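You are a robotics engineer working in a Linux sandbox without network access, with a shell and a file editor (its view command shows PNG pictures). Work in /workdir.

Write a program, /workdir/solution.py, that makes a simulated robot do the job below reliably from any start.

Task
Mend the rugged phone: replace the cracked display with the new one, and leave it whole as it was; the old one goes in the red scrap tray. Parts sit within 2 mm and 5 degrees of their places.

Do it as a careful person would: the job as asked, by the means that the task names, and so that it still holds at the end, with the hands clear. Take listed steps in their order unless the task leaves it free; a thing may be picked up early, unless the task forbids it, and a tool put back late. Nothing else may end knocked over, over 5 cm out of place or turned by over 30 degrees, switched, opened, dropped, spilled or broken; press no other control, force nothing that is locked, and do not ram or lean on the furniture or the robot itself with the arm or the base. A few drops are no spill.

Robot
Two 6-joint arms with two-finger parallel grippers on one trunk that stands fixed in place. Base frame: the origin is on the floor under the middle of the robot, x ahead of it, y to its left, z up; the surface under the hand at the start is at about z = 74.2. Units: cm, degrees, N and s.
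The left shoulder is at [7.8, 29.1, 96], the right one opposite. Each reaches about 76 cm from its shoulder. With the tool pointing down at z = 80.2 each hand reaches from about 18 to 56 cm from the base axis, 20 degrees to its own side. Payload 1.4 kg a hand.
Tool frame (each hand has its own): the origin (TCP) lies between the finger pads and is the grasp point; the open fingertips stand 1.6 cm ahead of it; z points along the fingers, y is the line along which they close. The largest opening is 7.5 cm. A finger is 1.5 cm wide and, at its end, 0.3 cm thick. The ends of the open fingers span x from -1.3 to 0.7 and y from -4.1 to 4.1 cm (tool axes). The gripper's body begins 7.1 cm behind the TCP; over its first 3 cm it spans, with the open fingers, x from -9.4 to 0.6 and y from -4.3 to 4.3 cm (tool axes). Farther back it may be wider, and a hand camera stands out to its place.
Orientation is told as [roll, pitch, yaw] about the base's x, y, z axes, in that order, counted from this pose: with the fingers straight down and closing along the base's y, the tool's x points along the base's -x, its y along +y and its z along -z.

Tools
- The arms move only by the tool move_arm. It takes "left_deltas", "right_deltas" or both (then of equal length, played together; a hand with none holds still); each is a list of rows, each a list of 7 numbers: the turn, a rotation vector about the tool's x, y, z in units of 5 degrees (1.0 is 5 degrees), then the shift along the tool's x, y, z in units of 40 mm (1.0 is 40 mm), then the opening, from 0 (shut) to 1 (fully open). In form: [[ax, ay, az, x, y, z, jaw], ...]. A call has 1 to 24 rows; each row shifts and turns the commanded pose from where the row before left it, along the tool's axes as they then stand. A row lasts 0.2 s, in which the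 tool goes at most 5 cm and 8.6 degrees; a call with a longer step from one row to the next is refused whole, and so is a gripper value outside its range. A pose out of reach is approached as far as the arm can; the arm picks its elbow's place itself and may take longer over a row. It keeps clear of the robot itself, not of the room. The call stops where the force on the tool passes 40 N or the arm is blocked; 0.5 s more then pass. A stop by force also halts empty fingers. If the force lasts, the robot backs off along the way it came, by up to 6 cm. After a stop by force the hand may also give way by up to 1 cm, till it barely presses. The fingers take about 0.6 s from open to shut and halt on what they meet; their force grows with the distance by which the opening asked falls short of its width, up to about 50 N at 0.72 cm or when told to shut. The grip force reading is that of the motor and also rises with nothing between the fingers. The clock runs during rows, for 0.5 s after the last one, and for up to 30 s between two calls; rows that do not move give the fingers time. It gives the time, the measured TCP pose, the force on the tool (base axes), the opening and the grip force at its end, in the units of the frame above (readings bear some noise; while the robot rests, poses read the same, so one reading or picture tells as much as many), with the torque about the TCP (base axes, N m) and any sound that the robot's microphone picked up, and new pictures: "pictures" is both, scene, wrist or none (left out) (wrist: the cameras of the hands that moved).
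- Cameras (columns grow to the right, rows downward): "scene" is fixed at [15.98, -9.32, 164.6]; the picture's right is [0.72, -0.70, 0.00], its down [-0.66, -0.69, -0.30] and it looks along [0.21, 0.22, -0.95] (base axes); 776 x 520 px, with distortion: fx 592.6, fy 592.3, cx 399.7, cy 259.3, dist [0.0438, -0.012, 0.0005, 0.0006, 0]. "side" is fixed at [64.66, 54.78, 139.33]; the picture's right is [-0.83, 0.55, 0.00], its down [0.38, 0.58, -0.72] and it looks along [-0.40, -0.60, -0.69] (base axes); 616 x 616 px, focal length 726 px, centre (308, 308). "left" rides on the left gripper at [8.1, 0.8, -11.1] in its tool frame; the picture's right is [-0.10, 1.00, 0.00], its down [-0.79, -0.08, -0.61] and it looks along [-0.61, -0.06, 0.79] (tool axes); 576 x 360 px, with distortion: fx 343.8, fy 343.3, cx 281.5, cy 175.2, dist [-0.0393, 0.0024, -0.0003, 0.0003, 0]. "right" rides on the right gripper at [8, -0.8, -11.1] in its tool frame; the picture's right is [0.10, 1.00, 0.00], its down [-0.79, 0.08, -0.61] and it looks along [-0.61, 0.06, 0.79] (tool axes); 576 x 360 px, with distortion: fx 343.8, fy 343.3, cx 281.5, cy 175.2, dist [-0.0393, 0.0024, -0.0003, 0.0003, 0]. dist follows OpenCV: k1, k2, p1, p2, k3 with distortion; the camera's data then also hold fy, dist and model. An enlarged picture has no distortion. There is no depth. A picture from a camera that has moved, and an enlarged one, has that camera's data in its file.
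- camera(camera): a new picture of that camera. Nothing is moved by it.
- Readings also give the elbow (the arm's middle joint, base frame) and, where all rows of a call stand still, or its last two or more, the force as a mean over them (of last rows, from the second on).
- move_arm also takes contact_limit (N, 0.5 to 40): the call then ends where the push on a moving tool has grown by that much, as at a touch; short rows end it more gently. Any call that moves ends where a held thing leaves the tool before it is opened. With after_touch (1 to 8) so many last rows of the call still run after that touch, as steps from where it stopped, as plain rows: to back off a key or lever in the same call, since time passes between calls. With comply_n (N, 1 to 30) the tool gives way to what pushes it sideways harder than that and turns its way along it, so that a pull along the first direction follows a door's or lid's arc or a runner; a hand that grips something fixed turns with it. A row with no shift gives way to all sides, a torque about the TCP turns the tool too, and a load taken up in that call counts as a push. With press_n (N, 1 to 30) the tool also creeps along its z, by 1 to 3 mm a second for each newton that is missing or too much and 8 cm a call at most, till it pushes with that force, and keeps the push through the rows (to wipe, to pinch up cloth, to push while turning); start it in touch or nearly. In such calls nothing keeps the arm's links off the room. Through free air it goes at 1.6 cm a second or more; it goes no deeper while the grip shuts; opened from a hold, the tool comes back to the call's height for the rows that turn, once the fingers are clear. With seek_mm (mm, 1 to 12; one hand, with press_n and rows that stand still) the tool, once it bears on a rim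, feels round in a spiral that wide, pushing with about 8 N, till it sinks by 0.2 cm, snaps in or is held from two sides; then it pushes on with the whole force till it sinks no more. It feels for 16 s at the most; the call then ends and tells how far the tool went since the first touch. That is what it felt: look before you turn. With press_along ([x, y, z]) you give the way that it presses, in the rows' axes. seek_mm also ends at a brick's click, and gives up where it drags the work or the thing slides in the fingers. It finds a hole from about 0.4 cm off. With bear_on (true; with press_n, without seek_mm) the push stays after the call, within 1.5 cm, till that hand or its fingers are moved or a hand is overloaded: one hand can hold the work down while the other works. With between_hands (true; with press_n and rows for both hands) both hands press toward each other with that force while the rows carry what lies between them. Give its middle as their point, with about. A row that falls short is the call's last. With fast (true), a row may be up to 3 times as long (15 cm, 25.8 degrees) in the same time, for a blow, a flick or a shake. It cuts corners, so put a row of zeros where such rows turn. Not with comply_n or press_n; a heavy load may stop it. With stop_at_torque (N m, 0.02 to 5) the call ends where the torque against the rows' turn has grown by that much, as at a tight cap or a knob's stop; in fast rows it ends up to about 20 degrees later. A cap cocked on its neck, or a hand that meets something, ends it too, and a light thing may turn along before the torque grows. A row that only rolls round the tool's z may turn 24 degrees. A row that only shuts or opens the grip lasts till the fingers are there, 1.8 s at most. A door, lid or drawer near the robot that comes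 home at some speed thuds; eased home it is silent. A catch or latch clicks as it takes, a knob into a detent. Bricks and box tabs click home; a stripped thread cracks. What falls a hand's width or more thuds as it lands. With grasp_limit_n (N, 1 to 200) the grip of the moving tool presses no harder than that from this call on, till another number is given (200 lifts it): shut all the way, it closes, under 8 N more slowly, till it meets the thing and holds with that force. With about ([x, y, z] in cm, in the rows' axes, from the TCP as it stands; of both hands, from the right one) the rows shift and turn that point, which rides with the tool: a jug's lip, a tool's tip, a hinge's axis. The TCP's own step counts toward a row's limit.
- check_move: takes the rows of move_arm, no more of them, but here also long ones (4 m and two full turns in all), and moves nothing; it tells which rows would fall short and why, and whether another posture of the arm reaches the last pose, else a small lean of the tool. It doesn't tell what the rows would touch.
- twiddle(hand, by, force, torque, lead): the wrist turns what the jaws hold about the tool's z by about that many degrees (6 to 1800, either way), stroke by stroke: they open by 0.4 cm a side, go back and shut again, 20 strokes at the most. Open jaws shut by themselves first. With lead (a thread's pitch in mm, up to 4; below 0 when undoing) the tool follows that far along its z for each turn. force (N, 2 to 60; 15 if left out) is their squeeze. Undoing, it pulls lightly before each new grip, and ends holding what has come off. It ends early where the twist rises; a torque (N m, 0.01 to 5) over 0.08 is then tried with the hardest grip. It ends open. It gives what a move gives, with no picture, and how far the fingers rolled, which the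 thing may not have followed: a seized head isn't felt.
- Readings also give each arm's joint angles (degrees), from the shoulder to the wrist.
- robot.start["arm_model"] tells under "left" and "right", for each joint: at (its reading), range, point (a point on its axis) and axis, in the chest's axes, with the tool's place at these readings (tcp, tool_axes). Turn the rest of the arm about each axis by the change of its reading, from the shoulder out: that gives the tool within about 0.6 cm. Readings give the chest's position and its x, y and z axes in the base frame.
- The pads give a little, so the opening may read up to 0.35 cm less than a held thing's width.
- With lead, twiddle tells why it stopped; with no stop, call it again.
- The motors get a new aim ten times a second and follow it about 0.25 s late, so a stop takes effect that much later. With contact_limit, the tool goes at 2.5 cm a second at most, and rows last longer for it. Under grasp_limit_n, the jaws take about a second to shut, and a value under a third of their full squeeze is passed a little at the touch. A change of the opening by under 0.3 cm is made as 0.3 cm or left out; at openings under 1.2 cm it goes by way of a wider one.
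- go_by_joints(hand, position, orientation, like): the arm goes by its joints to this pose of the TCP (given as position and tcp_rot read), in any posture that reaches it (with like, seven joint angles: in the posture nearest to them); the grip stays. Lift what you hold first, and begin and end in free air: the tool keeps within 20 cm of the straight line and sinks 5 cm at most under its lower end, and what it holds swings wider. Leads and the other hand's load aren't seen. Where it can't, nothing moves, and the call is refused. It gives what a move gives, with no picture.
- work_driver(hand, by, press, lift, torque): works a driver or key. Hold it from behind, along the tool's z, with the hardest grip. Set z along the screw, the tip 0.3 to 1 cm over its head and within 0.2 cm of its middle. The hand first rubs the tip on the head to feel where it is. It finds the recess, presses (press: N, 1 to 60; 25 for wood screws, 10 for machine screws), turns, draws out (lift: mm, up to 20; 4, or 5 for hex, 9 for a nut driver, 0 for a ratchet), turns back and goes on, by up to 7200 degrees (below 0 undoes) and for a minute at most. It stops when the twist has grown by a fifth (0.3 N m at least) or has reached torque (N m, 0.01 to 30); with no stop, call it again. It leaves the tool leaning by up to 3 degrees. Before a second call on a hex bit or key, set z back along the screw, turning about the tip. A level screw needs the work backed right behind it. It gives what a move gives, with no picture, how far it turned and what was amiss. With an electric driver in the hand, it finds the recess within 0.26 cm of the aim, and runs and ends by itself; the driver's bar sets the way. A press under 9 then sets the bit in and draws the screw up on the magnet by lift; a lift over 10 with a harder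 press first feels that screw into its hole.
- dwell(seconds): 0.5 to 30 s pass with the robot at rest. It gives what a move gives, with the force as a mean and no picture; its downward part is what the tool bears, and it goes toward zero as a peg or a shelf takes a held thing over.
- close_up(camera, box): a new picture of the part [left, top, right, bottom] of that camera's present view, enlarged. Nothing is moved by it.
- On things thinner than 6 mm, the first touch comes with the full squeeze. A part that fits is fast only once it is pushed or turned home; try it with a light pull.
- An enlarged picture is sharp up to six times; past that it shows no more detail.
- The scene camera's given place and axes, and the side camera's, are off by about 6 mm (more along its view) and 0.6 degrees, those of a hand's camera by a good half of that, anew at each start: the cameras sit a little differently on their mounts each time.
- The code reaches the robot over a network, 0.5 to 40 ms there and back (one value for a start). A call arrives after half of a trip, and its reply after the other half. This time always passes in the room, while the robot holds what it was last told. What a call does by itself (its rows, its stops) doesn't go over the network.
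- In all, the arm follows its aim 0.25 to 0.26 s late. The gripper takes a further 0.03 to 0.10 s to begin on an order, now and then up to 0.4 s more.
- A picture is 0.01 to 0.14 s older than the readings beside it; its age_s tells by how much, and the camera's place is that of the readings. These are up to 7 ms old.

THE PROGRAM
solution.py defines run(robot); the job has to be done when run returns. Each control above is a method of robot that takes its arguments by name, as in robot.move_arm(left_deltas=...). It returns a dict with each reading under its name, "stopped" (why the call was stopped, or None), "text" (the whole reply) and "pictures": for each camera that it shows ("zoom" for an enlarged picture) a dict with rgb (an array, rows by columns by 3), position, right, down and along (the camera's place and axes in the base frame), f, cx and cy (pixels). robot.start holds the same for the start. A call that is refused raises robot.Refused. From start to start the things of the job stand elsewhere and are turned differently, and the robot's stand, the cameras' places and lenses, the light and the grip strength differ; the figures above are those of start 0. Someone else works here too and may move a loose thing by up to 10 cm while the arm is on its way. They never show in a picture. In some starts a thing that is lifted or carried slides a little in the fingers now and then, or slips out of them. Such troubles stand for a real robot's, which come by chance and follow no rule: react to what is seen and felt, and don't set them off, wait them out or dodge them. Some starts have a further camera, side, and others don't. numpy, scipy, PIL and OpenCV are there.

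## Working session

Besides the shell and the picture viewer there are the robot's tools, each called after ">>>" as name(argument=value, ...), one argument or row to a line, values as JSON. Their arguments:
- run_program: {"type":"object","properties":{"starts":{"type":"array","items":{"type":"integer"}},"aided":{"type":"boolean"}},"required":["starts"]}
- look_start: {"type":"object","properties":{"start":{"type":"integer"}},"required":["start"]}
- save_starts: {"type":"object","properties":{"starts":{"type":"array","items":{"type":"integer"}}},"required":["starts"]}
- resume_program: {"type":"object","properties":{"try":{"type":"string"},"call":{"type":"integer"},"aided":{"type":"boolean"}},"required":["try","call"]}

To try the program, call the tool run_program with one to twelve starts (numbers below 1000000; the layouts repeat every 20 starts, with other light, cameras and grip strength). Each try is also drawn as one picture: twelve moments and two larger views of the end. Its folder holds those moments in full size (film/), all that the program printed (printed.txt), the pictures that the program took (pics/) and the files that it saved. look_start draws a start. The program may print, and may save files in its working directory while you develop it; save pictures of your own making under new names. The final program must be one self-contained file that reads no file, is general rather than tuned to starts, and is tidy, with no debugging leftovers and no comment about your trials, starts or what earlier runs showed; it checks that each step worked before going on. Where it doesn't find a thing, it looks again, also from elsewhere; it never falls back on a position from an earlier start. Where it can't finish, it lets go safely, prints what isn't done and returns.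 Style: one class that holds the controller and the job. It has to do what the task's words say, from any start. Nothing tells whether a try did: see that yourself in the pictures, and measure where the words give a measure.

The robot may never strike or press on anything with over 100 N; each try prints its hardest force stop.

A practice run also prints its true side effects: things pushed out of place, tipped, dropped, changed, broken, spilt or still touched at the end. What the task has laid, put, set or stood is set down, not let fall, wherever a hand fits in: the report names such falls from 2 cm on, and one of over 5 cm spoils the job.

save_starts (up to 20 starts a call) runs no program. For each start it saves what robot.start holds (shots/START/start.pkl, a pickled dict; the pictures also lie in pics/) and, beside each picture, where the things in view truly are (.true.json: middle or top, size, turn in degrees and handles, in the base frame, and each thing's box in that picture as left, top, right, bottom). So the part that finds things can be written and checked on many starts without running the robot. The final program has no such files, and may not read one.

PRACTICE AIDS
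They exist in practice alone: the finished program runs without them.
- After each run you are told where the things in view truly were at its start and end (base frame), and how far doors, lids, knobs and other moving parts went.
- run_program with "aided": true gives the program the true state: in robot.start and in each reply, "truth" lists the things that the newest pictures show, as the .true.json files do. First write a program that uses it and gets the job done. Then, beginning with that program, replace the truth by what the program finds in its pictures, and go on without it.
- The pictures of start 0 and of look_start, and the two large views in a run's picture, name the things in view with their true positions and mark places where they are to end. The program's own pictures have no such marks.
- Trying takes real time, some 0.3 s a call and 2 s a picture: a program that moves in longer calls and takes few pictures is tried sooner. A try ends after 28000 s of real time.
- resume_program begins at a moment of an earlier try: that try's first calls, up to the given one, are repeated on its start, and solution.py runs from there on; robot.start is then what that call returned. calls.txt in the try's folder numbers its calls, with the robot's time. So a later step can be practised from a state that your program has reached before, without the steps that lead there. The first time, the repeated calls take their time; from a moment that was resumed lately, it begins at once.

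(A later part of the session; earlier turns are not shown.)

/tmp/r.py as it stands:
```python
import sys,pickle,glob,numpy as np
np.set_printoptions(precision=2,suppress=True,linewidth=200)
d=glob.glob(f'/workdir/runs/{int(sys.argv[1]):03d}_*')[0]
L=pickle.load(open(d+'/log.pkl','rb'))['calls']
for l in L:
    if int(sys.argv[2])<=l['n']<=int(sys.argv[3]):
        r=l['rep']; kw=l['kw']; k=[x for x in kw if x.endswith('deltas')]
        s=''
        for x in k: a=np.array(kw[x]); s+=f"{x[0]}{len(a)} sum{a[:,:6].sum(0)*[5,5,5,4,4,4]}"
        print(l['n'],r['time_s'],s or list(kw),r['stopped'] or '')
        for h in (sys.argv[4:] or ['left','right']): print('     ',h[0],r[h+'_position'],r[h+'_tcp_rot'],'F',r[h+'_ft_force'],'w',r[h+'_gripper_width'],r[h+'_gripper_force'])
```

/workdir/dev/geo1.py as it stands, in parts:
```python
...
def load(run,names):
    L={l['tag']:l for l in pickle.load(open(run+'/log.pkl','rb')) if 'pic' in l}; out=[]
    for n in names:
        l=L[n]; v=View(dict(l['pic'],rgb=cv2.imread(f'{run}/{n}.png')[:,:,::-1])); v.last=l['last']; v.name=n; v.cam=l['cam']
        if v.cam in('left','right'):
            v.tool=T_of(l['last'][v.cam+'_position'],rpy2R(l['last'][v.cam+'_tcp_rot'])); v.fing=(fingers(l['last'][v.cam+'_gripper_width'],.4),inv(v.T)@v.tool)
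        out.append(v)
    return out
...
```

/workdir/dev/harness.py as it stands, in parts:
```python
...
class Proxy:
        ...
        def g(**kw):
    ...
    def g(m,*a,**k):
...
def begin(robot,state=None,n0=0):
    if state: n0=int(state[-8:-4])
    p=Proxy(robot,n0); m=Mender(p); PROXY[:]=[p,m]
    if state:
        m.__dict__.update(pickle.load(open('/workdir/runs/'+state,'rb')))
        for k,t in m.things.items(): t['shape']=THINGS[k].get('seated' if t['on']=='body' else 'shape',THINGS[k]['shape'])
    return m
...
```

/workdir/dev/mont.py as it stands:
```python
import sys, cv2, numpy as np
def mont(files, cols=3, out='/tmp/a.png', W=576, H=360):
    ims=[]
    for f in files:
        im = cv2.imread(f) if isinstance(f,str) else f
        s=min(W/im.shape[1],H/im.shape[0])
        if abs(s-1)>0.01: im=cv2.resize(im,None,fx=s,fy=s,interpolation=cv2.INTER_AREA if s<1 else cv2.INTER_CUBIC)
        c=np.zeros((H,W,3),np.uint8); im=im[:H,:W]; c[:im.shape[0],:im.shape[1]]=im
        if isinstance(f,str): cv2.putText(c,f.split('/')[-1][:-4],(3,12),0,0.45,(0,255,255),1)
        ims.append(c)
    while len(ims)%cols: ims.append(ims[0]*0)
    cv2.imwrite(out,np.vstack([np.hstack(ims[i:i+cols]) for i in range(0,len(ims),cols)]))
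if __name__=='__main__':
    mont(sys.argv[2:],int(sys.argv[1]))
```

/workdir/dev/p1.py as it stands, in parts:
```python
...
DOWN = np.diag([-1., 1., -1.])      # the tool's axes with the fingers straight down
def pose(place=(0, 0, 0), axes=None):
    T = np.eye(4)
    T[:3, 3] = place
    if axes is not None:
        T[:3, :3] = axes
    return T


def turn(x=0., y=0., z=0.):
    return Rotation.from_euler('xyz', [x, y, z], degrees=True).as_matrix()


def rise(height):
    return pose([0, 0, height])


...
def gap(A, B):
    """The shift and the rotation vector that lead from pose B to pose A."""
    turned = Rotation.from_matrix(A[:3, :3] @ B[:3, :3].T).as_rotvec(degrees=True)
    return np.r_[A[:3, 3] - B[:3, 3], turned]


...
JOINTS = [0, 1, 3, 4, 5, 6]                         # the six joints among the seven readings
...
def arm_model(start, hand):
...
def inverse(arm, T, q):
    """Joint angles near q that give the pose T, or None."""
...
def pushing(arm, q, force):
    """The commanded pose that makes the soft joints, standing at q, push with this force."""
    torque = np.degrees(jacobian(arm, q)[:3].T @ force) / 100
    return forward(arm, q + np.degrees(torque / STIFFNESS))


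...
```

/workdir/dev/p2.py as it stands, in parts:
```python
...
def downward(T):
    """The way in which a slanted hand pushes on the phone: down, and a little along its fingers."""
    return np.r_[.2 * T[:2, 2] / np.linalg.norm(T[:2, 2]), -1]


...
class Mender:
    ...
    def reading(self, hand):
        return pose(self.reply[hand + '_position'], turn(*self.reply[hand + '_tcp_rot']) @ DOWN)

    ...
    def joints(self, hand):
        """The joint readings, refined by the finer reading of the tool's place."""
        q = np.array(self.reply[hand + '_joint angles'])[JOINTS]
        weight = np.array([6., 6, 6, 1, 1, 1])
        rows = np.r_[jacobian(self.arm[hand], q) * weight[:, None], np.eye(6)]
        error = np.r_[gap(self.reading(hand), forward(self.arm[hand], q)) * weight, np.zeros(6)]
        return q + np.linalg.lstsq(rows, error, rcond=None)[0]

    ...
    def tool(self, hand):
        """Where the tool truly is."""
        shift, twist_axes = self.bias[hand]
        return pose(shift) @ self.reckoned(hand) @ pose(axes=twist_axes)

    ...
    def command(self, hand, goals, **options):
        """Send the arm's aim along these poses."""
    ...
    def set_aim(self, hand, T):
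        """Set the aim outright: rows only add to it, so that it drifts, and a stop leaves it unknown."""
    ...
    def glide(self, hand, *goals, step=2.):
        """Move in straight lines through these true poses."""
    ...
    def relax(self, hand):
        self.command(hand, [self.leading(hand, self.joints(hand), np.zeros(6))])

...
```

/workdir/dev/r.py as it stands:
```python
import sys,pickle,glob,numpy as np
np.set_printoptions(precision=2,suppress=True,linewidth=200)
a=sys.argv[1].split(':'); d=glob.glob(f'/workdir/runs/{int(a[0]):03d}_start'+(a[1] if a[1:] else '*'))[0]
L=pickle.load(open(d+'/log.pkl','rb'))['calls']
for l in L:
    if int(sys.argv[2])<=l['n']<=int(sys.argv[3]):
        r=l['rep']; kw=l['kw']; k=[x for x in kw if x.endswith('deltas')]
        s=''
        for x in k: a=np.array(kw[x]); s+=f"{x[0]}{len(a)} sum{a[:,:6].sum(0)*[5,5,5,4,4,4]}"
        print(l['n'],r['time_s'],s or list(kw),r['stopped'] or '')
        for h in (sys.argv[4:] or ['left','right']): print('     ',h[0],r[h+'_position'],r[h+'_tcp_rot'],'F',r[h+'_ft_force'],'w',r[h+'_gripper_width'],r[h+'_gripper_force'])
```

View /tmp/a.png

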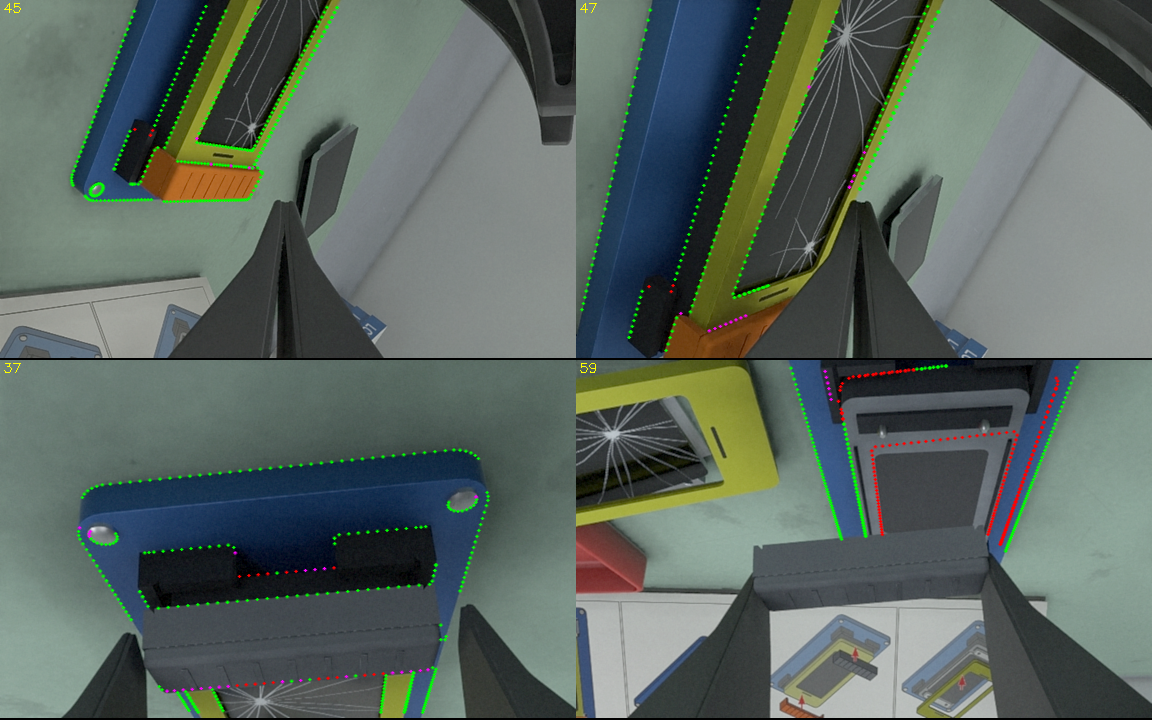

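```bash
cd /workdir && grep -h "hold_down\|plan_pull" runs/04[012]_*/dev.txt | cut -c1-150; cp solution.py /tmp/sol42.py; python3 - <<'EOF'
import pickle,json
L=pickle.load(open('/workdir/runs/042_start51/log.pkl','rb'))['calls']
c={l['n']:l['kw'] for l in L}
src=f'''
import cv2
def shot(robot,tag):
    for cam,box in (('right',[190,40,390,165]),('left',[130,0,430,190])):
        p=robot.close_up(camera=cam,box=box)['pictures']['zoom']; cv2.imwrite(f'{{tag}}_{{cam}}.png',p['rgb'][:,:,::-1])
def run(robot):
    shot(robot,'a')
    for i,kw in enumerate({[c[53],c[54],c[55]]}):
        r=robot.move_arm(**kw); print(r['right_position'],r['right_ft_force'],r['right_gripper_width']); shot(robot,'b%d'%i)
    rows={c[56]['right_deltas']}
    for i in range(3):
        r=robot.move_arm(right_deltas=rows[i:i+1]); print(r['right_position'],r['right_ft_force'],r['left_position'],r['text'][-60:]); shot(robot,'c%d'%i)
'''
open('/workdir/solution.py','w').write(src)
EOF
```

```text
[102]   hold_down tip [2.45 0.55 2.66] want [2.72 0.6  2.95] F [3.1, -1.9, 13.3]
[148]   hold_down tip [0.31 0.99 2.85] want [-0.01  0.6   2.95] F [0.2, 0.3, 8.3]
[193]   hold_down tip [2.41 0.77 3.8 ] want [2.7  0.58 2.95] F [3.9, -1.0, 13.4]
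[47]   hold_down tip [2.3  0.51 2.54] want [2.73 0.59 2.95] F [6.7, 0.9, 13.8]
[96]   hold_down tip [0.62 0.95 3.19] want [-0.01  0.59  2.95] F [-2.8, -2.3, 4.2]
[135]   hold_down tip [2.61 0.69 2.83] want [2.67 0.63 2.95] F [0.4, -0.9, 3.7]
[48]   hold_down tip [2.7  0.49 2.67] want [2.73 0.6  2.95] F [2.8, -0.6, 12.1]
[92]   hold_down tip [0.35 0.98 2.91] want [-0.    0.6   2.95] F [0.1, -0.5, 6.1]
[136]   hold_down tip [2.75 0.79 2.7 ] want [2.69 0.58 2.95] F [-0.3, -0.8, 11.3]
[49]   hold_down tip [0.22 0.81 2.69] want [0.03 0.6  2.95] F [4.2, -1.0, 8.7]
[92]   hold_down tip [0.17 0.92 2.84] want [-0.01  0.6   2.95] F [-1.0, -0.8, 7.1]
[143]   hold_down tip [-2.27  0.84  2.84] want [-2.71  0.59  2.95] F [-0.3, -0.1, 6.3]
[27]   plan_pull bezel at 6.0 lean 0 hold 2.7 strength 10.6
[28]   plan_pull grey bumper at -0.5 lean 30 hold 0.0 strength 13.2
[52]   hold_down tip [-0.01  1.    2.68] want [0.04 0.6  2.95] F [1.0, -0.8, 10.2]
[70]   plan_pull orange bumper at 0.1 lean 0 hold 1.3 strength 9.8
[105]   plan_pull orange bumper at 0.1 lean 0 hold 1.3 strength 9.8
[132]   hold_down tip [1.61 0.74 3.02] want [1.34 0.59 2.95] F [-4.6, -5.6, 4.4]
[151]   plan_pull bezel at 6.0 lean 0 hold 0.0 strength 12.4
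[176]   hold_down tip [-0.07  0.89  2.73] want [-0.03  0.6   2.95] F [-0.4, 2.4, 9.1]
[25]   plan_pull bezel at -6.5 lean 30 hold 2.7 strength 20.0
[26]   plan_pull grey bumper at -0.5 lean 30 hold 1.3 strength 20.0
[51]   hold_down tip [1.18 0.69 2.23] want [1.39 0.61 2.95] F [2.8, -2.6, 17.5]
[69]   plan_pull orange bumper at -0.2 lean 15 hold -0.0 strength 14.0
[97]   hold_down tip [0.21 1.04 2.7 ] want [-0.01  0.6   2.95] F [0.3, 0.7, 10.8]
[117]   plan_pull bezel at -6.5 lean 30 hold 2.7 strength 20.0
[141]   plan_pull bezel at -6.5 lean 30 hold 2.7 strength 20.0
[167]   plan_pull bezel at -6.5 lean 30 hold 2.7 strength 20.0
[191]   plan_pull bezel at -6.5 lean 30 hold 2.7 strength 20.0
[216]   plan_pull bezel at -6.5 lean 30 hold 2.7 strength 20.0
[239]   plan_pull bezel at -6.5 lean 30 hold 2.7 strength 20.0
[24]   plan_pull bezel at -6.5 lean 30 hold 2.7 strength 16.5
[25]   plan_pull grey bumper at -0.5 lean 30 hold 1.3 strength 16.4
[53]   hold_down tip [1.62 0.82 2.58] want [1.39 0.6  2.95] F [5.0, -0.6, 16.3]
[73]   plan_pull orange bumper at -0.0 lean 5 hold 1.4 strength 10.9
[79]   plan_pull orange bumper at -0.0 lean 5 hold 1.4 strength 11.7
[85]   plan_pull orange bumper at -0.0 lean 5 hold 1.4 strength 11.7
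[91]   plan_pull orange bumper at -0.0 lean 5 hold 1.4 strength 11.7
[97]   plan_pull orange bumper at -0.0 lean 5 hold 1.4 strength 11.7
[103]   plan_pull orange bumper at -0.0 lean 5 hold 1.4 strength 11.7
[26]   plan_pull bezel at -6.5 lean 30 hold 2.7 strength 14.0
[27]   plan_pull grey bumper at -0.5 lean 30 hold 0.0 strength 14.2
[48]   hold_down tip [-0.04  0.74  2.65] want [0.04 0.6  2.95] F [1.4, -0.9, 10.8]
[65]   plan_pull orange bumper at -0.2 lean 15 hold 0.0 strength 10.0
[116]   plan_pull bezel at -6.5 lean 30 hold 2.7 strength 14.0
```

>>> resume_program(
  try="042_start51",
  call=52,
)

```text
start 51: the program ran to its end; ended at 95 s after 20 calls; force stops 0; side effects: rp cracked is still touched; rp grey is still touched; picture: runs/043_start51/film.png
truly, at the start (base frame, cm): rugged phone body middle [43.0, 9.5, 76.3], turned -90.0 degrees; new display middle [51.0, 28.5, 75.5], turned -51.0 degrees; phone bezel middle [43.0, 9.5, 77.0], turned -90.0 degrees; orange bumper middle [49.6, 9.5, 77.1], turned -90.0 degrees; grey bumper middle [36.3, 9.5, 77.1], turned -90.0 degrees; cracked display middle [43.0, 9.5, 76.8], turned -90.0 degrees; scrap top [43.0, -13.0, 74.6], turned -90.0 degrees; screen rest middle [51.0, 28.5, 74.7], turned -54.0 degrees; red scrap tray middle [43.0, -13.0, 75.4], turned -90.0 degrees; leaflet middle [66.0, -3.3, 87.5], turned -97.0 degrees; purple cloth middle [41.8, -38.2, 75.5], its own corners [[45.0, -31.5, 74.2], [38.8, -36.9, 74.1], [36.2, -48.6, 74.1], [52.6, -37.1, 74.1]], 25% lying open
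truly, at the end (base frame, cm): rugged phone body middle [43.0, 9.5, 76.3], turned -90.0 degrees; new display middle [51.0, 28.5, 75.5], turned -51.0 degrees; display bracket middle [49.0, 9.5, 76.9], turned -91.0 degrees; phone bezel middle [43.3, 8.9, 78.5], turned -90.0 degrees; orange bumper middle [49.9, 8.9, 78.7], turned -90.0 degrees; grey bumper middle [36.6, 8.9, 78.6], turned -90.0 degrees; cracked display middle [43.0, 8.7, 78.3], turned -90.0 degrees; scrap top [43.0, -13.0, 74.6], turned -90.0 degrees; screen rest middle [51.0, 28.5, 74.7], turned -54.0 degrees; red scrap tray middle [43.0, -13.0, 75.4], turned -90.0 degrees; leaflet middle [66.0, -3.3, 87.5], turned -97.0 degrees
[44.46, 9.08, 78.54] [2.5, -1.0, 13.6] 0.0
[44.45, 9.09, 78.53] [1.0, -1.8, 14.3] 0.0
[44.49, 9.08, 79.16] [-4.3, -2.3, 0.2] 0.01
[44.52, 8.98, 79.48] [7.0, 3.6, -4.2] [36.16, 9.8, 79.3] st axes: [[1.0, 0.0, 0.0], [0.0, 1.0, 0.0], [0.0, 0.0, 1.0]]
[44.41, 8.94, 79.83] [4.9, 3.3, -4.9] [36.22, 9.67, 79.46] st axes: [[1.0, 0.0, 0.0], [0.0, 1.0, 0.0], [0.0, 0.0, 1.0]]
[44.64, 8.17, 80.67] [6.8, 4.8, -4.3] [36.39, 9.34, 79.74] 0.0, 0.0], [0.0, 1.0, 0.0], [0.0, 0.0, 1.0]]
heard: pop, pop
```

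```bash
cd /workdir && rm -f /tmp/a.png; python3 - <<'EOF'
import sys; sys.path.insert(0,'/workdir/dev')
from mont import mont
d='/workdir/runs/043_start51/'
mont([d+f'{t}_right.png' for t in ('a','b0','b2','c0','c1','c2')],3,W=640,H=400)
EOF
```

```text
(no output)
```

View /tmp/a.png

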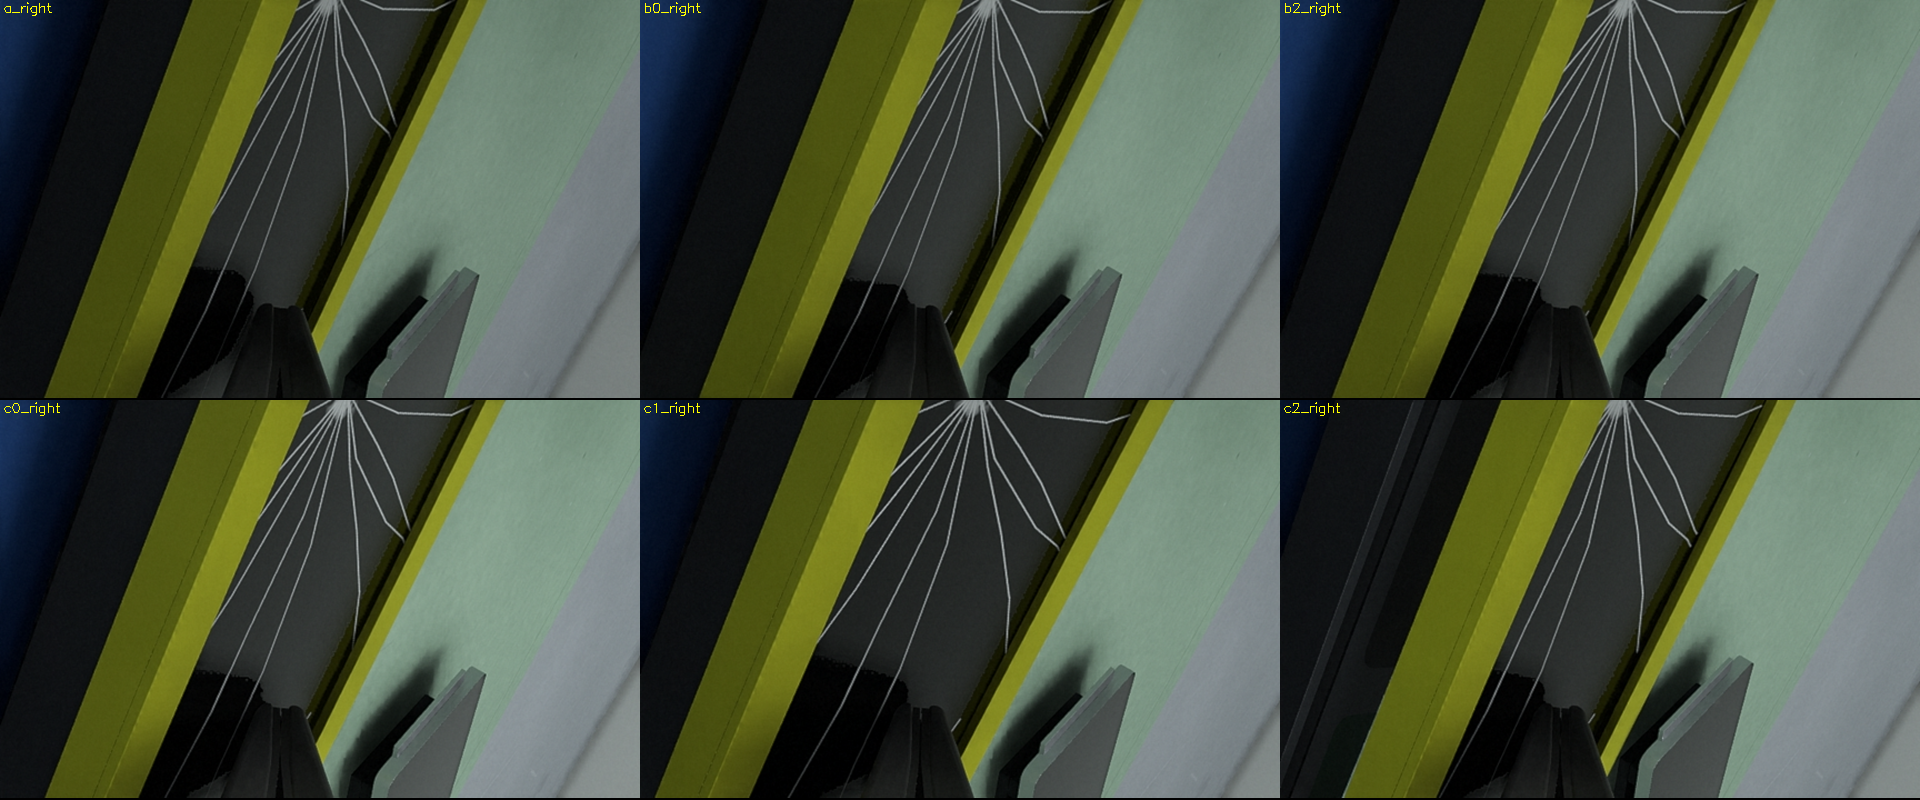

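```bash
cd /workdir && cat > /tmp/x1.py <<'EOF'

def run(robot):
    m=begin(robot,'042_start51/state0024.pkl',0); m.robot.n=52
    L=pickle.load(open('/workdir/runs/042_start51/log.pkl','rb'))['calls']
    m.jaw=dict(left=0.,right=0.); m.set_aim('right',m.reading('right'))
    T0=m.tool('right'); q=m.joints('right')
    def shot(tag):
        p=robot.close_up(camera='right',box=[240,80,340,142])['pictures']['zoom']; cv2.imwrite(f'{tag}.png',p['rgb'][:,:,::-1])
    for F in (8,10,12,13,14,15,16):
        q=m.joints('right')
        m.command('right',[pushing(m.arm['right'],q,f*downward(T0)) for f in np.linspace(2,F,8)])
        m.robot.dwell(seconds=1.5); z=m.reply['right_position']; f=m.reply['right_ft_force']; shot(f'p{F:02d}')
        m.relax('right'); m.glide('right',rise(.8)@T0,step=.4); shot(f'u{F:02d}')
        print(F,z,f,m.reply['right_position'],m.reply['right_ft_force'])
        m.glide('right',rise(-.3)@T0,step=.4)
EOF
cat dev/p1.py dev/p2.py dev/harness.py /tmp/x1.py > solution.py
```

```text
(no output)
```

>>> resume_program(
  try="042_start51",
  call=52,
)

```text
start 51: the program ran to its end; ended at 143 s after 50 calls; force stops 0; side effects: rp grey is still touched; picture: runs/044_start51/film.png
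truly, at the start (base frame, cm): rugged phone body middle [43.0, 9.5, 76.3], turned -90.0 degrees; new display middle [51.0, 28.5, 75.5], turned -51.0 degrees; phone bezel middle [43.0, 9.5, 77.0], turned -90.0 degrees; orange bumper middle [49.6, 9.5, 77.1], turned -90.0 degrees; grey bumper middle [36.3, 9.5, 77.1], turned -90.0 degrees; cracked display middle [43.0, 9.5, 76.8], turned -90.0 degrees; scrap top [43.0, -13.0, 74.6], turned -90.0 degrees; screen rest middle [51.0, 28.5, 74.7], turned -54.0 degrees; red scrap tray middle [43.0, -13.0, 75.4], turned -90.0 degrees; leaflet middle [66.0, -3.3, 87.5], turned -97.0 degrees; purple cloth middle [41.8, -38.2, 75.5], its own corners [[45.0, -31.5, 74.2], [38.8, -36.9, 74.1], [36.2, -48.6, 74.1], [52.6, -37.1, 74.1]], 25% lying open
truly, at the end (base frame, cm): rugged phone body middle [43.0, 9.6, 76.3], turned -90.0 degrees; new display middle [51.0, 28.5, 75.5], turned -51.0 degrees; display bracket middle [49.0, 9.6, 76.9], turned -90.0 degrees; phone bezel middle [43.0, 9.6, 77.0], turned -90.0 degrees; orange bumper middle [49.6, 9.6, 77.1], turned -90.0 degrees; grey bumper middle [36.3, 9.6, 77.1], turned -90.0 degrees; cracked display middle [42.9, 9.6, 76.8], turned -90.0 degrees; scrap top [43.0, -13.0, 74.6], turned -90.0 degrees; screen rest middle [51.0, 28.5, 74.7], turned -54.0 degrees; red scrap tray middle [43.0, -13.0, 75.4], turned -90.0 degrees; leaflet middle [66.0, -3.3, 87.5], turned -97.0 degrees
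8 [44.5, 9.08, 78.91] [1.7, 0.8, 5.0] [44.36, 9.01, 79.75] [7.4, 2.9, -2.6]
10 [44.8, 9.27, 78.84] [-1.6, -1.6, 6.6] [44.43, 9.0, 79.43] [4.8, 1.8, -2.7]
12 [44.56, 9.16, 78.76] [1.5, -1.2, 10.1] [44.32, 8.98, 79.43] [4.0, 3.2, -1.6]
13 [44.45, 9.11, 78.72] [1.0, -0.8, 10.7] [44.83, 9.05, 79.98] [4.2, 2.3, -2.3]
14 [44.42, 9.15, 78.68] [-0.1, -1.2, 11.0] [44.47, 9.1, 79.75] [5.8, 2.7, -1.4]
15 [44.48, 9.12, 78.65] [-3.5, -3.5, 12.7] [44.63, 9.16, 79.77] [1.1, 0.9, -2.7]
16 [44.52, 9.17, 78.61] [2.8, -1.0, 13.7] [44.85, 9.12, 79.82] [2.0, 1.5, -2.0]
```

```bash
cd /workdir && rm -f /tmp/a.png; python3 - <<'EOF'
import sys,glob; sys.path.insert(0,'/workdir/dev')
from mont import mont
d='/workdir/runs/044_start51/'
mont(sorted(glob.glob(d+'p??.png'))+sorted(glob.glob(d+'u??.png')),5,W=400,H=250)
EOF
```

```text
(no output)
```

View /tmp/a.png

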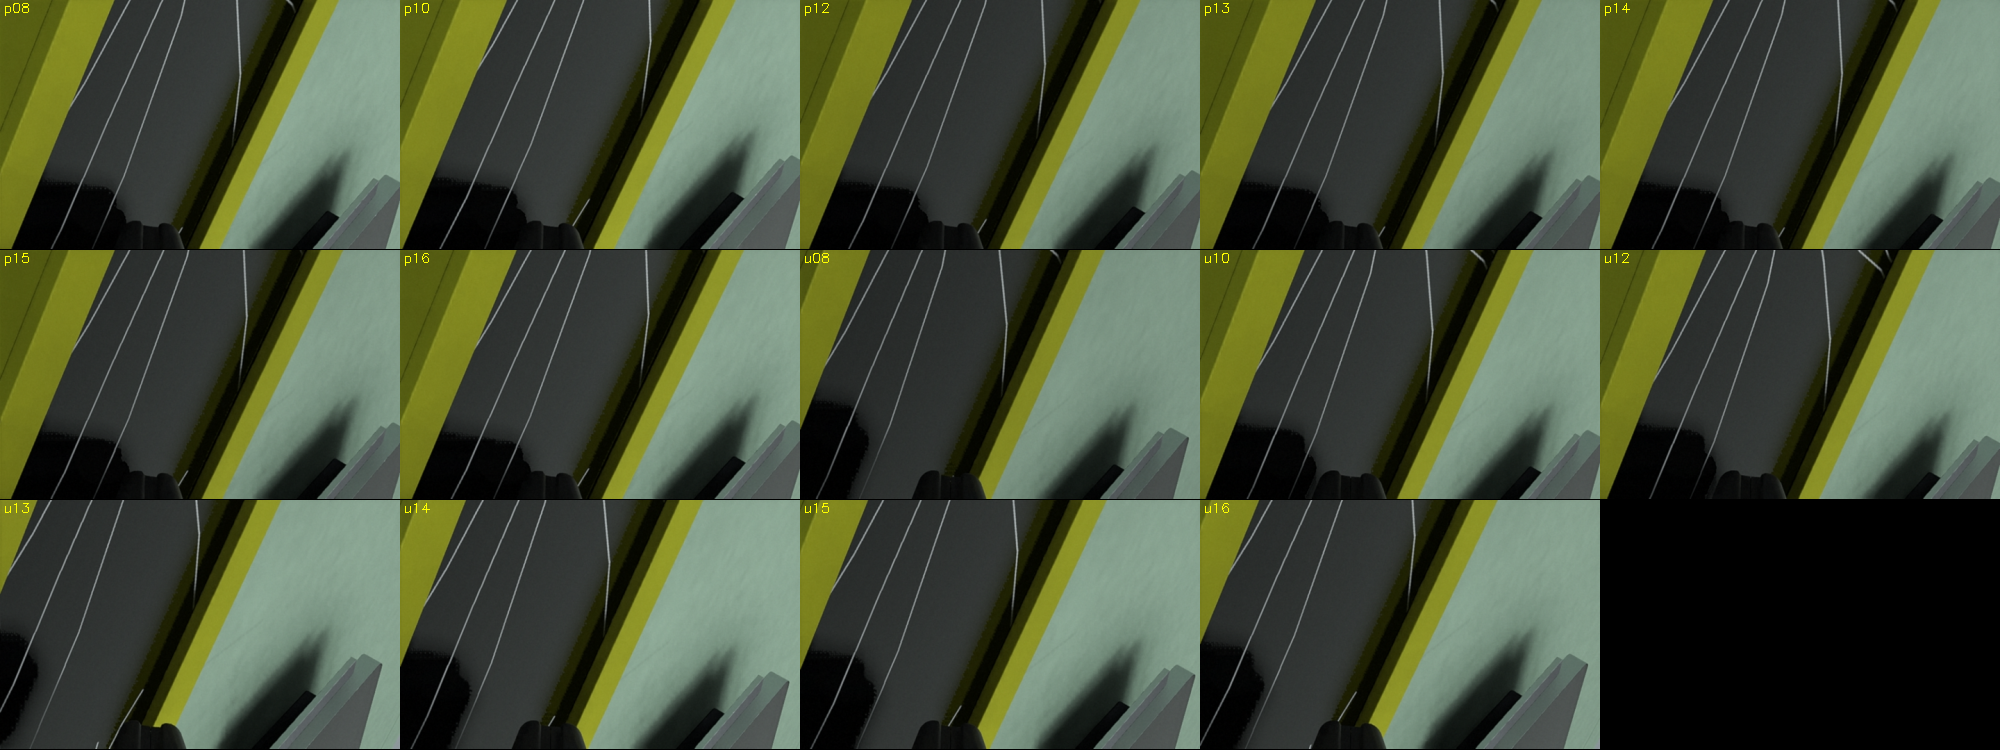

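```bash
cd /workdir && sed -i 's/for F in (8,10,12,13,14,15,16)/for F in (16,17,18,19,20,22)/; s/box=\[240,80,340,142\]/box=[240,100,340,162]/' /tmp/x1.py; cat dev/p1.py dev/p2.py dev/harness.py /tmp/x1.py > solution.py
```

```text
(no output)
```

>>> resume_program(
  try="042_start51",
  call=52,
)

```text
start 51: the program ran to its end; ended at 136 s after 43 calls; force stops 0; side effects: rp cracked is still touched; rp grey is still touched; picture: runs/045_start51/film.png
truly, at the start (base frame, cm): rugged phone body middle [43.0, 9.5, 76.3], turned -90.0 degrees; new display middle [51.0, 28.5, 75.5], turned -51.0 degrees; phone bezel middle [43.0, 9.5, 77.0], turned -90.0 degrees; orange bumper middle [49.6, 9.5, 77.1], turned -90.0 degrees; grey bumper middle [36.3, 9.5, 77.1], turned -90.0 degrees; cracked display middle [43.0, 9.5, 76.8], turned -90.0 degrees; scrap top [43.0, -13.0, 74.6], turned -90.0 degrees; screen rest middle [51.0, 28.5, 74.7], turned -54.0 degrees; red scrap tray middle [43.0, -13.0, 75.4], turned -90.0 degrees; leaflet middle [66.0, -3.3, 87.5], turned -97.0 degrees; purple cloth middle [41.8, -38.2, 75.5], its own corners [[45.0, -31.5, 74.2], [38.8, -36.9, 74.1], [36.2, -48.6, 74.1], [52.6, -37.1, 74.1]], 25% lying open
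truly, at the end (base frame, cm): rugged phone body middle [43.0, 9.6, 76.3], turned -90.0 degrees; new display middle [51.0, 28.5, 75.5], turned -51.0 degrees; display bracket middle [49.0, 9.6, 76.9], turned -90.0 degrees; phone bezel middle [43.0, 9.6, 77.0], turned -90.0 degrees; orange bumper middle [49.7, 9.6, 77.1], turned -90.0 degrees; grey bumper middle [36.3, 9.5, 77.1], turned -90.0 degrees; cracked display middle [43.0, 9.6, 76.9], turned -90.0 degrees; scrap top [43.0, -13.0, 74.6], turned -90.0 degrees; screen rest middle [51.0, 28.5, 74.7], turned -54.0 degrees; red scrap tray middle [43.0, -13.0, 75.4], turned -90.0 degrees; leaflet middle [66.0, -3.3, 87.5], turned -97.0 degrees
16 [44.47, 9.07, 78.59] [5.1, 0.2, 14.2] [44.56, 9.13, 79.98] [1.5, 0.9, -1.9]
17 [44.68, 9.15, 78.58] [1.1, -1.5, 14.0] [44.55, 9.01, 79.47] [6.9, 3.2, -2.4]
18 [44.7, 9.22, 78.47] [4.8, -1.7, 17.4] [44.9, 9.06, 79.44] [3.4, 1.7, -4.4]
19 [44.62, 9.2, 78.43] [-0.8, -2.8, 16.3] [44.7, 9.25, 79.4] [6.3, 2.4, -3.9]
20 [44.6, 9.19, 78.38] [0.1, -3.0, 17.4] [44.84, 9.02, 79.47] [-0.5, 0.7, -3.6]
22 [44.61, 9.19, 78.33] [2.2, -2.6, 18.1] [44.96, 9.01, 79.47] [2.9, 2.1, -4.2]
```

```bash
cd /workdir && rm -f /tmp/a.png; python3 - <<'EOF'
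import sys,glob,cv2,numpy as np; sys.path.insert(0,'/workdir/dev')
from mont import mont
d='/workdir/runs/045_start51/'
ims=[]
for f in sorted(glob.glob(d+'p??.png'))+sorted(glob.glob(d+'u??.png')):
    im=(255*(cv2.imread(f)/255)**.55).astype(np.uint8); cv2.putText(im,f[-7:-4],(5,25),0,.9,(0,255,255),2); ims.append(im)
mont(ims,4,W=480,H=300)
EOF
```

```text
(no output)
```

View /tmp/a.png

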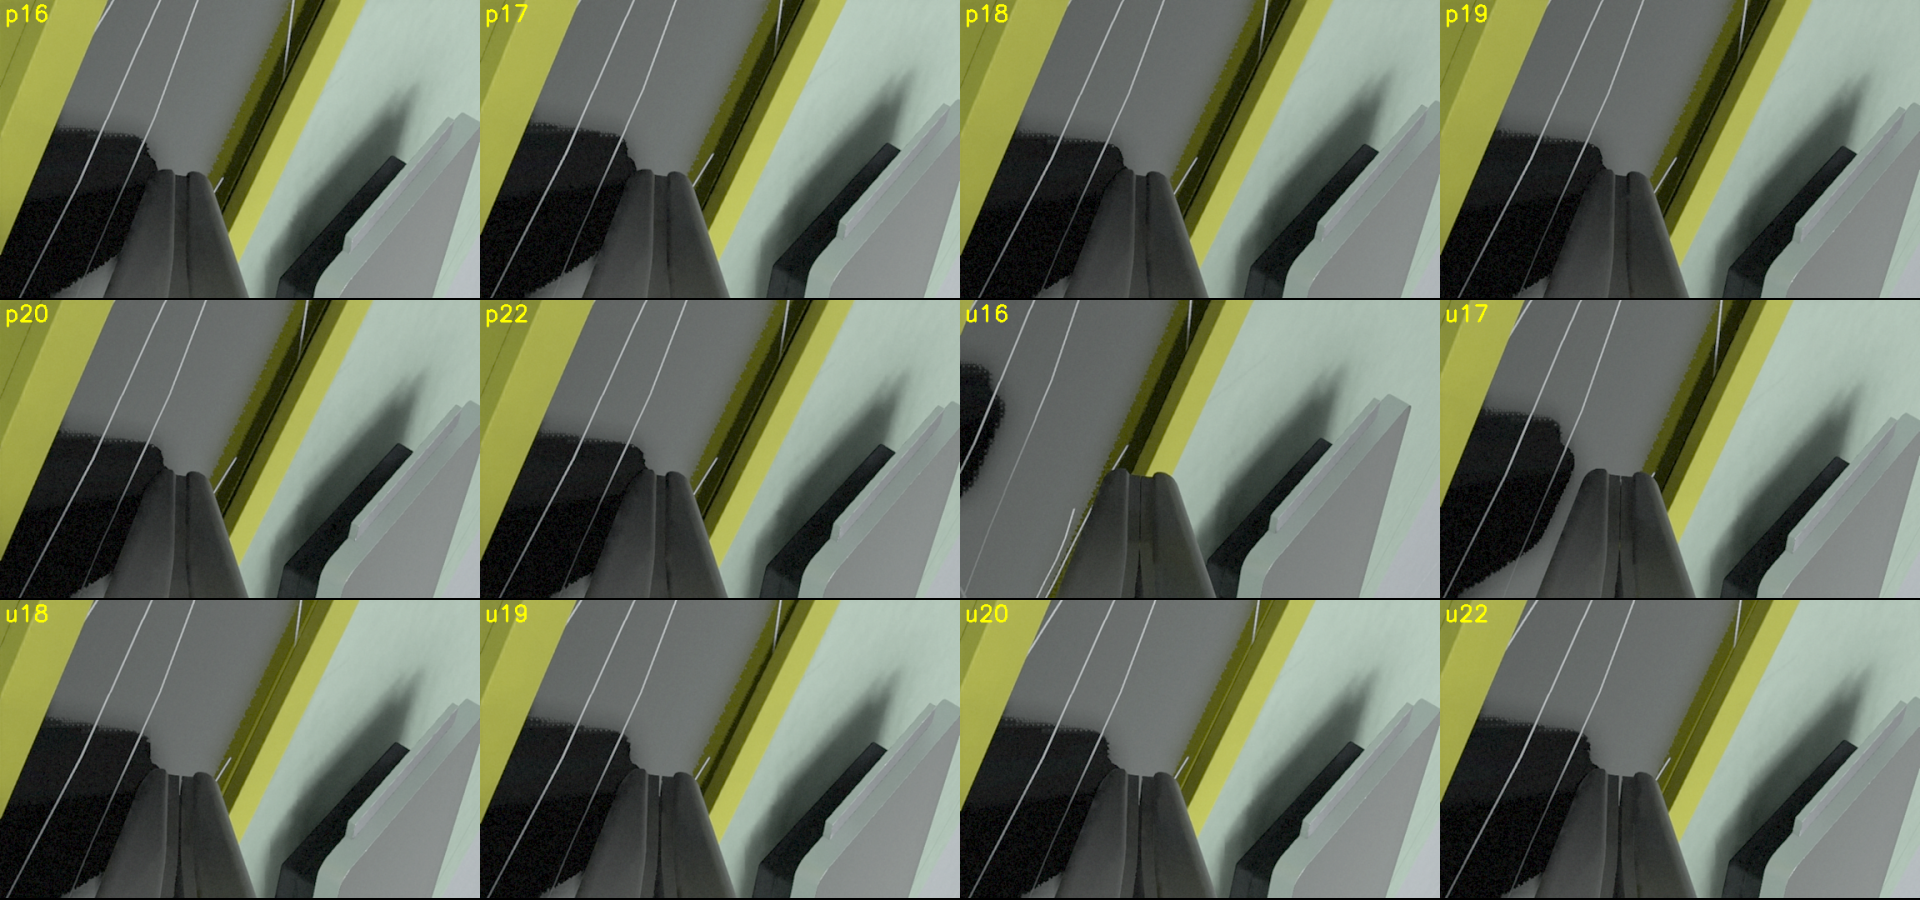

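```bash
cd /workdir && sed -n '/orange bumper t=/,$p' runs/042_start52/dev.txt | cut -c1-200; python3 dev/r.py 42:52 84 90 right; python3 dev/r.py 42:33 94 99 right;  python3 dev/r.py 42:33 130 133 right; sed -n '/bezel t=/,/^.14[0-9]/p' runs/042_start42/dev.txt | cut -c1-200
```

```text
[64] =====  orange bumper t=97
[65]   plan_pull orange bumper at -0.2 lean 15 hold 0.0 strength 10.0
[69]    see l fixture s2 0.93 slack[ 0.09  0.07 -0.   -0.13  0.53 -0.08]
[69]    see l orange  s0 1.00
[71]    see l fixture s0.6 0.88 slack[ 0.14 -0.08  0.05 -0.08  0.17  0.1 ]
[71]    see l orange  s0 0.99
[79]    see l fixture s0 0.85 slack[-0.13 -0.02 -0.11  0.07 -0.37 -0.01]
[79]    see l orange  s0 0.99
[85]   grip w=6.53
[85]   grasp orange bumper w=6.53 lean 15 held [-0.37  0.   -0.38  0.44  0.3   0.  ]
[86]   grip w=0.0
[90]    see r fixture s5 0.96 slack[ 1.88 -0.03  0.63 -0.78  0.61  3.01]
[92]    see r fixture s1.2 0.96 slack[-0.06 -0.34  0.3   0.15 -0.49 -0.01]
[95] HEARD pop
stops so far: 1
stopped in row 8 (right hand): the arm w
[95] STOPPED stopped in row 8 (right hand): the arm was blocked (hand on something outside); the commanded pose is now the measured one
[97] TROUBLE in command stopped in row 8 (right hand): the arm was blocked (hand on something outside); the commanded pose is now the measured one
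[115]    see l orange  s1.3 1.00 orang[ 0.02  0.01 -0.15 -0.03  0.1  -0.48]
[115]   lay orange bumper [36.6  35.8  74.2  -0.25] -> [36.08 35.73 74.05 -0.45]
[115] =====  bezel t=171
[116]   plan_pull bezel at -6.5 lean 30 hold 2.7 strength 14.0
[120]    see l fixture s2 0.95 slack[ 0.02  0.16  0.11  0.09 -0.3  -0.12]
[120]    see l bezel s0 0.95
[122]    see l fixture s0.6 0.95 slack[ 0.04  0.01  0.04 -0.1  -0.04  0.08]
[122]    see l bezel s0 0.94
[126]    see l fixture s0 0.96 slack[-0.08 -0.08 -0.02  0.13 -0.15 -0.11]
[126]    see l bezel s0 0.97
[129]   grip w=5.88
[129]   grasp bezel w=5.88 lean 30 held [-0.05  0.   -0.03 -0.5   0.32 -0.  ]
[130]   grip w=0.0
[133]    see r fixture s5 0.97 slack[-1.12  0.28  0.74  0.44 -0.28  2.31]
[133] TROUBLE in glide the right arm cannot reach that far
[134] TROUBLE in glide the right arm cannot reach that far
[135] TROUBLE in glide the right arm cannot reach that far
[136] TROUBLE in glide the right arm cannot reach that far
[137] TROUBLE in glide the right arm cannot reach that far
[138] TROUBLE in glide the right arm cannot reach that far
[138] ===== withdraw t=201
[139] TROUBLE in glide the right arm cannot reach that far
[140] TROUBLE in glide the right arm cannot reach that far
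[141] TROUBLE in glide the right arm cannot reach that far
[142] TROUBLE in glide the right arm cannot reach that far
[143] TROUBLE in glide the right arm cannot reach that far
[144] TROUBLE in glide the right arm cannot reach that far
84 125.5 l1 sum[-0.98  0.72  0.1   0.11  0.19  0.66] 
      r [28.12, -34.95, 94.42] [0.2, 0.0, -3.3] F [1.1, 0.8, 0.2] w 0.0 0.2
85 127.0 l3 sum[0. 0. 0. 0. 0. 0.] 
      r [28.12, -34.95, 94.41] [0.2, 0.0, -3.3] F [2.3, 0.0, 0.7] w 0.0 0.1
86 128.1 r3 sum[0. 0. 0. 0. 0. 0.] 
      r [28.12, -34.95, 94.4] [0.2, 0.0, -3.3] F [1.8, 0.4, -0.5] w 0.0 0.1
87 133.5 r24 sum[  -8.15  -88.   -136.56  -19.4    10.71   30.13] 
      r [45.29, 3.28, 83.91] [-64.5, -13.8, 162.7] F [-3.2, -0.4, 1.3] w 0.0 0.0
88 134.4 r2 sum[-0.22 -4.02 -6.18  0.38 -0.43  1.85] 
      r [45.91, 5.16, 83.68] [-65.7, -9.1, 170.3] F [-4.0, -0.9, 1.6] w 0.0 0.1
89 135.1 ['hand', 'position', 'orientation', 'like'] 
      r [45.87, 5.18, 83.68] [-65.7, -8.9, 170.5] F [-4.4, -2.0, 2.5] w 0.0 0.1
94 146.6 r8 sum[-12.72  -2.47   8.1   -1.83   8.41   0.9 ] stopped in row 8 (right hand): the arm was blocked (hand on something outside); the commanded pose is now the measured one
      r [44.18, 20.11, 79.77] [-60.3, -5.0, 171.8] F [-0.2, -1.2, 2.1] w 0.03 0.0
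95 147.3 ['hand', 'position', 'orientation', 'like'] 
      r [44.19, 20.12, 79.8] [-60.4, -5.0, 171.8] F [-0.9, -1.2, 1.7] w 0.03 0.0
96 148.0 ['hand', 'position', 'orientation', 'like'] 
      r [44.26, 20.09, 79.85] [-60.4, -4.9, 171.8] F [-0.4, 0.1, 0.8] w 0.03 0.0
97 148.7 r1 sum[ 0.32  0.14 -0.26  0.1  -0.41 -0.12] 
      r [44.29, 20.08, 79.87] [-60.4, -4.9, 171.7] F [0.6, -0.1, 0.1] w 0.03 0.1
98 151.5 r11 sum[ -1.14  -0.52   0.98  -0.58  -2.3  -11.11] 
      r [43.67, 12.14, 86.93] [-59.1, -6.0, 170.8] F [2.5, 3.1, -2.3] w 0.03 0.0
99 157.0 r24 sum[  1.57  90.61 142.32  25.93  -6.76 -30.36] 
      r [26.27, -34.75, 95.11] [-3.1, 0.0, 2.9] F [-2.9, 0.0, -2.3] w 0.03 0.0
130 197.7 r8 sum[ 3.3   1.34 -3.2  -1.42 -1.63  9.41] 
      r [43.89, 19.25, 81.55] [-58.0, -5.4, 170.9] F [-2.4, -3.9, 2.1] w 0.03 0.0
132 199.9 r7 sum[ 1.87 -1.06  0.59  0.74  2.49  1.2 ] 
      r [44.46, 19.53, 79.73] [-61.3, -4.7, 171.3] F [-4.6, -5.6, 4.4] w 0.03 0.1
133 200.7 r1 sum[ 1.08  0.5  -1.79 -0.23 -1.7  -0.77] 
      r [44.48, 19.64, 79.84] [-61.4, -4.5, 171.3] F [1.2, 1.1, -0.6] w 0.03 0.0
[114] =====  bezel t=165
[117]   plan_pull bezel at -6.5 lean 30 hold 2.7 strength 20.0
[121]    see l fixture s2 0.97 slack[ 0.27  0.18 -0.21  0.05  0.63 -0.97]
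[121]    see l bezel s0 0.98
[123]    see l fixture s0.6 0.98 slack[ 0.16 -0.03  0.12 -0.04  0.12  0.2 ]
[123]    see l bezel s0 0.99
[127]    see l fixture s0 0.97 slack[ 0.02 -0.    0.01  0.    0.05  0.02]
[127]    see l bezel s0 0.97
[129]   grip w=5.94
[129]   grasp bezel w=5.94 lean 30 held [-0.03 -0.   -0.11 -0.    0.01 -0.  ]
[130]   grip w=0.06
[133]    see r fixture s5 0.12 slack[-0.63 -0.68 -0.34  1.99 -1.38  0.35]
[133]    see r fixture s6.8 0.11 slack[-0.4   0.01 -0.2  -0.03 -1.29 -1.  ]
[133] TROUBLE in see_phone the phone does not look as expected to the right hand
[141]   plan_pull bezel at -6.5 lean 30 hold 2.7 strength 20.0
```

```bash
cd /workdir && cat > /tmp/t15.py <<'EOF'
import sys; sys.path.insert(0,'/workdir/dev')
from dv import *
st=pickle.load(open('/workdir/shots/0/start.pkl','rb')); arm=arm_model(st,'right')
import glob,os
for d in sorted(glob.glob('/workdir/runs/04[0-9]_start*')):
    if not os.path.exists(d+'/log.pkl'): continue
    L=pickle.load(open(d+'/log.pkl','rb'))['calls']; aim=None
    for i,l in enumerate(L):
        kw,r=l['kw'],l['rep']
        if kw.get('hand')=='right': aim=pose(kw['position'],turn(*kw['orientation'])@DOWN)
        if 'right_deltas' in kw and aim is not None:
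            for row in kw['right_deltas']: aim=aim@pose(np.array(row[3:6])*4,Rotation.from_rotvec(np.array(row[:3])*5,degrees=True).as_matrix())
            R=pose(r['right_position'],turn(*r['right_tcp_rot'])@DOWN); g=gap(aim,R)
            if np.linalg.norm(g[:3])>6:
                q=np.array(r['right_joint angles'])[JOINTS]; q2=inverse(arm,aim,q)
                print(d[-11:],l['n'],len(kw['right_deltas']),f'{np.linalg.norm(g[:3]):.1f} {np.linalg.norm(g[3:]):.1f}',None if q2 is None else (q2-q).round(1),q,r['right_ft_force'],'STOP' if r['stopped'] else '')
EOF
python3 /tmp/t15.py; rm -f /tmp/a.png; python3 dev/dv.py 42:42 1 2 133 44 90
```

```text
041_start22 102 8 6.9 9.9 [ 0.8  4.9  2.7  1.3  5.5 -1.4] [27.3 53.5 76.7 30.3 56.5 -1.5] [3.1, -1.9, 13.3] 
041_start22 148 5 7.3 14.2 [-0.3  2.7  1.2 10.4  2.4 -2.3] [ 31.7  45.  138.7 -66.6  76.9 100.3] [0.2, 0.3, 8.3] 
041_start22 193 8 7.5 11.1 [ 0.9  4.7  2.9 -0.7  9.7 -2.4] [21.5 62.9 69.3 33.7 36.7 -0.8] [3.9, -1.0, 13.4] 
041_start27 47 7 8.0 11.0 [ 0.8  4.8  2.8  1.7  7.2 -1.9] [26.1 72.7 45.6 38.9 48.6 17.7] [6.7, 0.9, 13.8] 
041_start31 48 7 8.0 11.5 [ 0.7  4.9  2.4  2.6  7.3 -1.9] [31.8 65.6 60.7 27.8 49.6 30.9] [2.8, -0.6, 12.1] 
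041_start31 92 4 6.9 13.5 [0.3 2.7 1.4 8.3 1.2 1.6] [ 37.1  53.7 117.1 -51.7  45.2 -98.4] [0.1, -0.5, 6.1] 
041_start31 136 7 8.0 11.4 [ 0.7  4.8  2.6  2.6  7.3 -2. ] [31.9 66.1 59.9 27.7 49.  30.7] [-0.3, -0.8, 11.3] 
041_start32 49 5 7.1 11.1 [ 0.5  4.3  0.8  5.6  6.1 -1.7] [31.7 82.3 45.7  6.6 35.3 57.6] [4.2, -1.0, 8.7] 
041_start32 92 4 8.1 14.2 [0.3 3.2 1.7 8.1 1.2 1.7] [  39.2   62.3   93.1  -34.2   49.3 -100.1] [-1.0, -0.8, 7.1] 
041_start32 143 5 8.2 12.6 [ 0.   3.8  2.   6.6  2.4 -1.2] [42.5 55.5 85.4 -5.3 81.9 73.8] [-0.3, -0.1, 6.3] 
042_start33 52 8 9.6 14.4 [ 0.4  4.9  2.7  7.4  6.2 -2.8] [ 39.3  75.4  62.1 -12.7  39.7  62.2] [1.0, -0.8, 10.2] 
042_start33 94 8 10.3 17.0 [0.3 4.  2.3 9.8 0.8 1.9] [  48.2   58.    89.2  -22.1   58.9 -104.3] [-0.2, -1.2, 2.1] STOP
042_start33 176 8 9.6 14.6 [-0.6  4.7  2.5  7.7 -4.5  1.9] [ 66.6  64.9  72.7  -8.6 123.2 -54.9] [-0.4, 2.4, 9.1] 
042_start42 51 8 8.6 12.5 [ 1.   5.8  3.3 -0.1  9.9 -2.6] [24.4 58.1 74.1 33.4 45.1 -0.1] [2.8, -2.6, 17.5] 
042_start42 97 8 9.6 18.8 [-0.3  3.3  1.7 13.8  3.  -2.9] [ 32.1  45.4 139.  -67.4  78.1 100.2] [0.3, 0.7, 10.8] 
042_start51 53 8 9.5 14.0 [ 1.   5.7  2.6  2.7 10.9 -3. ] [30.1 71.  56.6 27.6 35.  21.5] [5.0, -0.6, 16.3] 
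042_start52 48 8 9.6 13.9 [ 0.6  5.5  2.1  5.8  8.  -2.4] [31.7 82.4 45.7  6.8 34.9 57.7] [1.4, -0.9, 10.8] 
042_start52 95 8 10.2 17.8 [ 0.5  4.   2.1 10.3  1.5  2. ] [  38.9   62.1   92.1  -32.7   49.  -100.5] [-0.4, -1.5, 1.7] STOP[ WARN:0@0.337] global loadsave.cpp:275 findDecoder imread_('/workdir/runs/042_start42/v0090.png'): can't open/read file: check file path/integrity
Traceback (most recent call last):
  File "/workdir/dev/dv.py", line 37, in <module>
    show(sys.argv[1],[int(c) for c in sys.argv[4:]],int(sys.argv[2]),int(sys.argv[3]))
    ~~~~^^^^^^^^^^^^^^^^^^^^^^^^^^^^^^^^^^^^^^^^^^^^^^^^^^^^^^^^^^^^^^^^^^^^^^^^^^^^^^
  File "/workdir/dev/dv.py", line 35, in show
    mont(ims,cols,W=576*z,H=360*z)
    ~~~~^^^^^^^^^^^^^^^^^^^^^^^^^^
  File "/workdir/dev/mont.py", line 6, in mont
    s=min(W/im.shape[1],H/im.shape[0])
            ^^^^^^^^
AttributeError: 'NoneType' object has no attribute 'shape'
```

View /tmp/a.png

```text
The path /tmp/a.png does not exist. Please provide a valid path.
```

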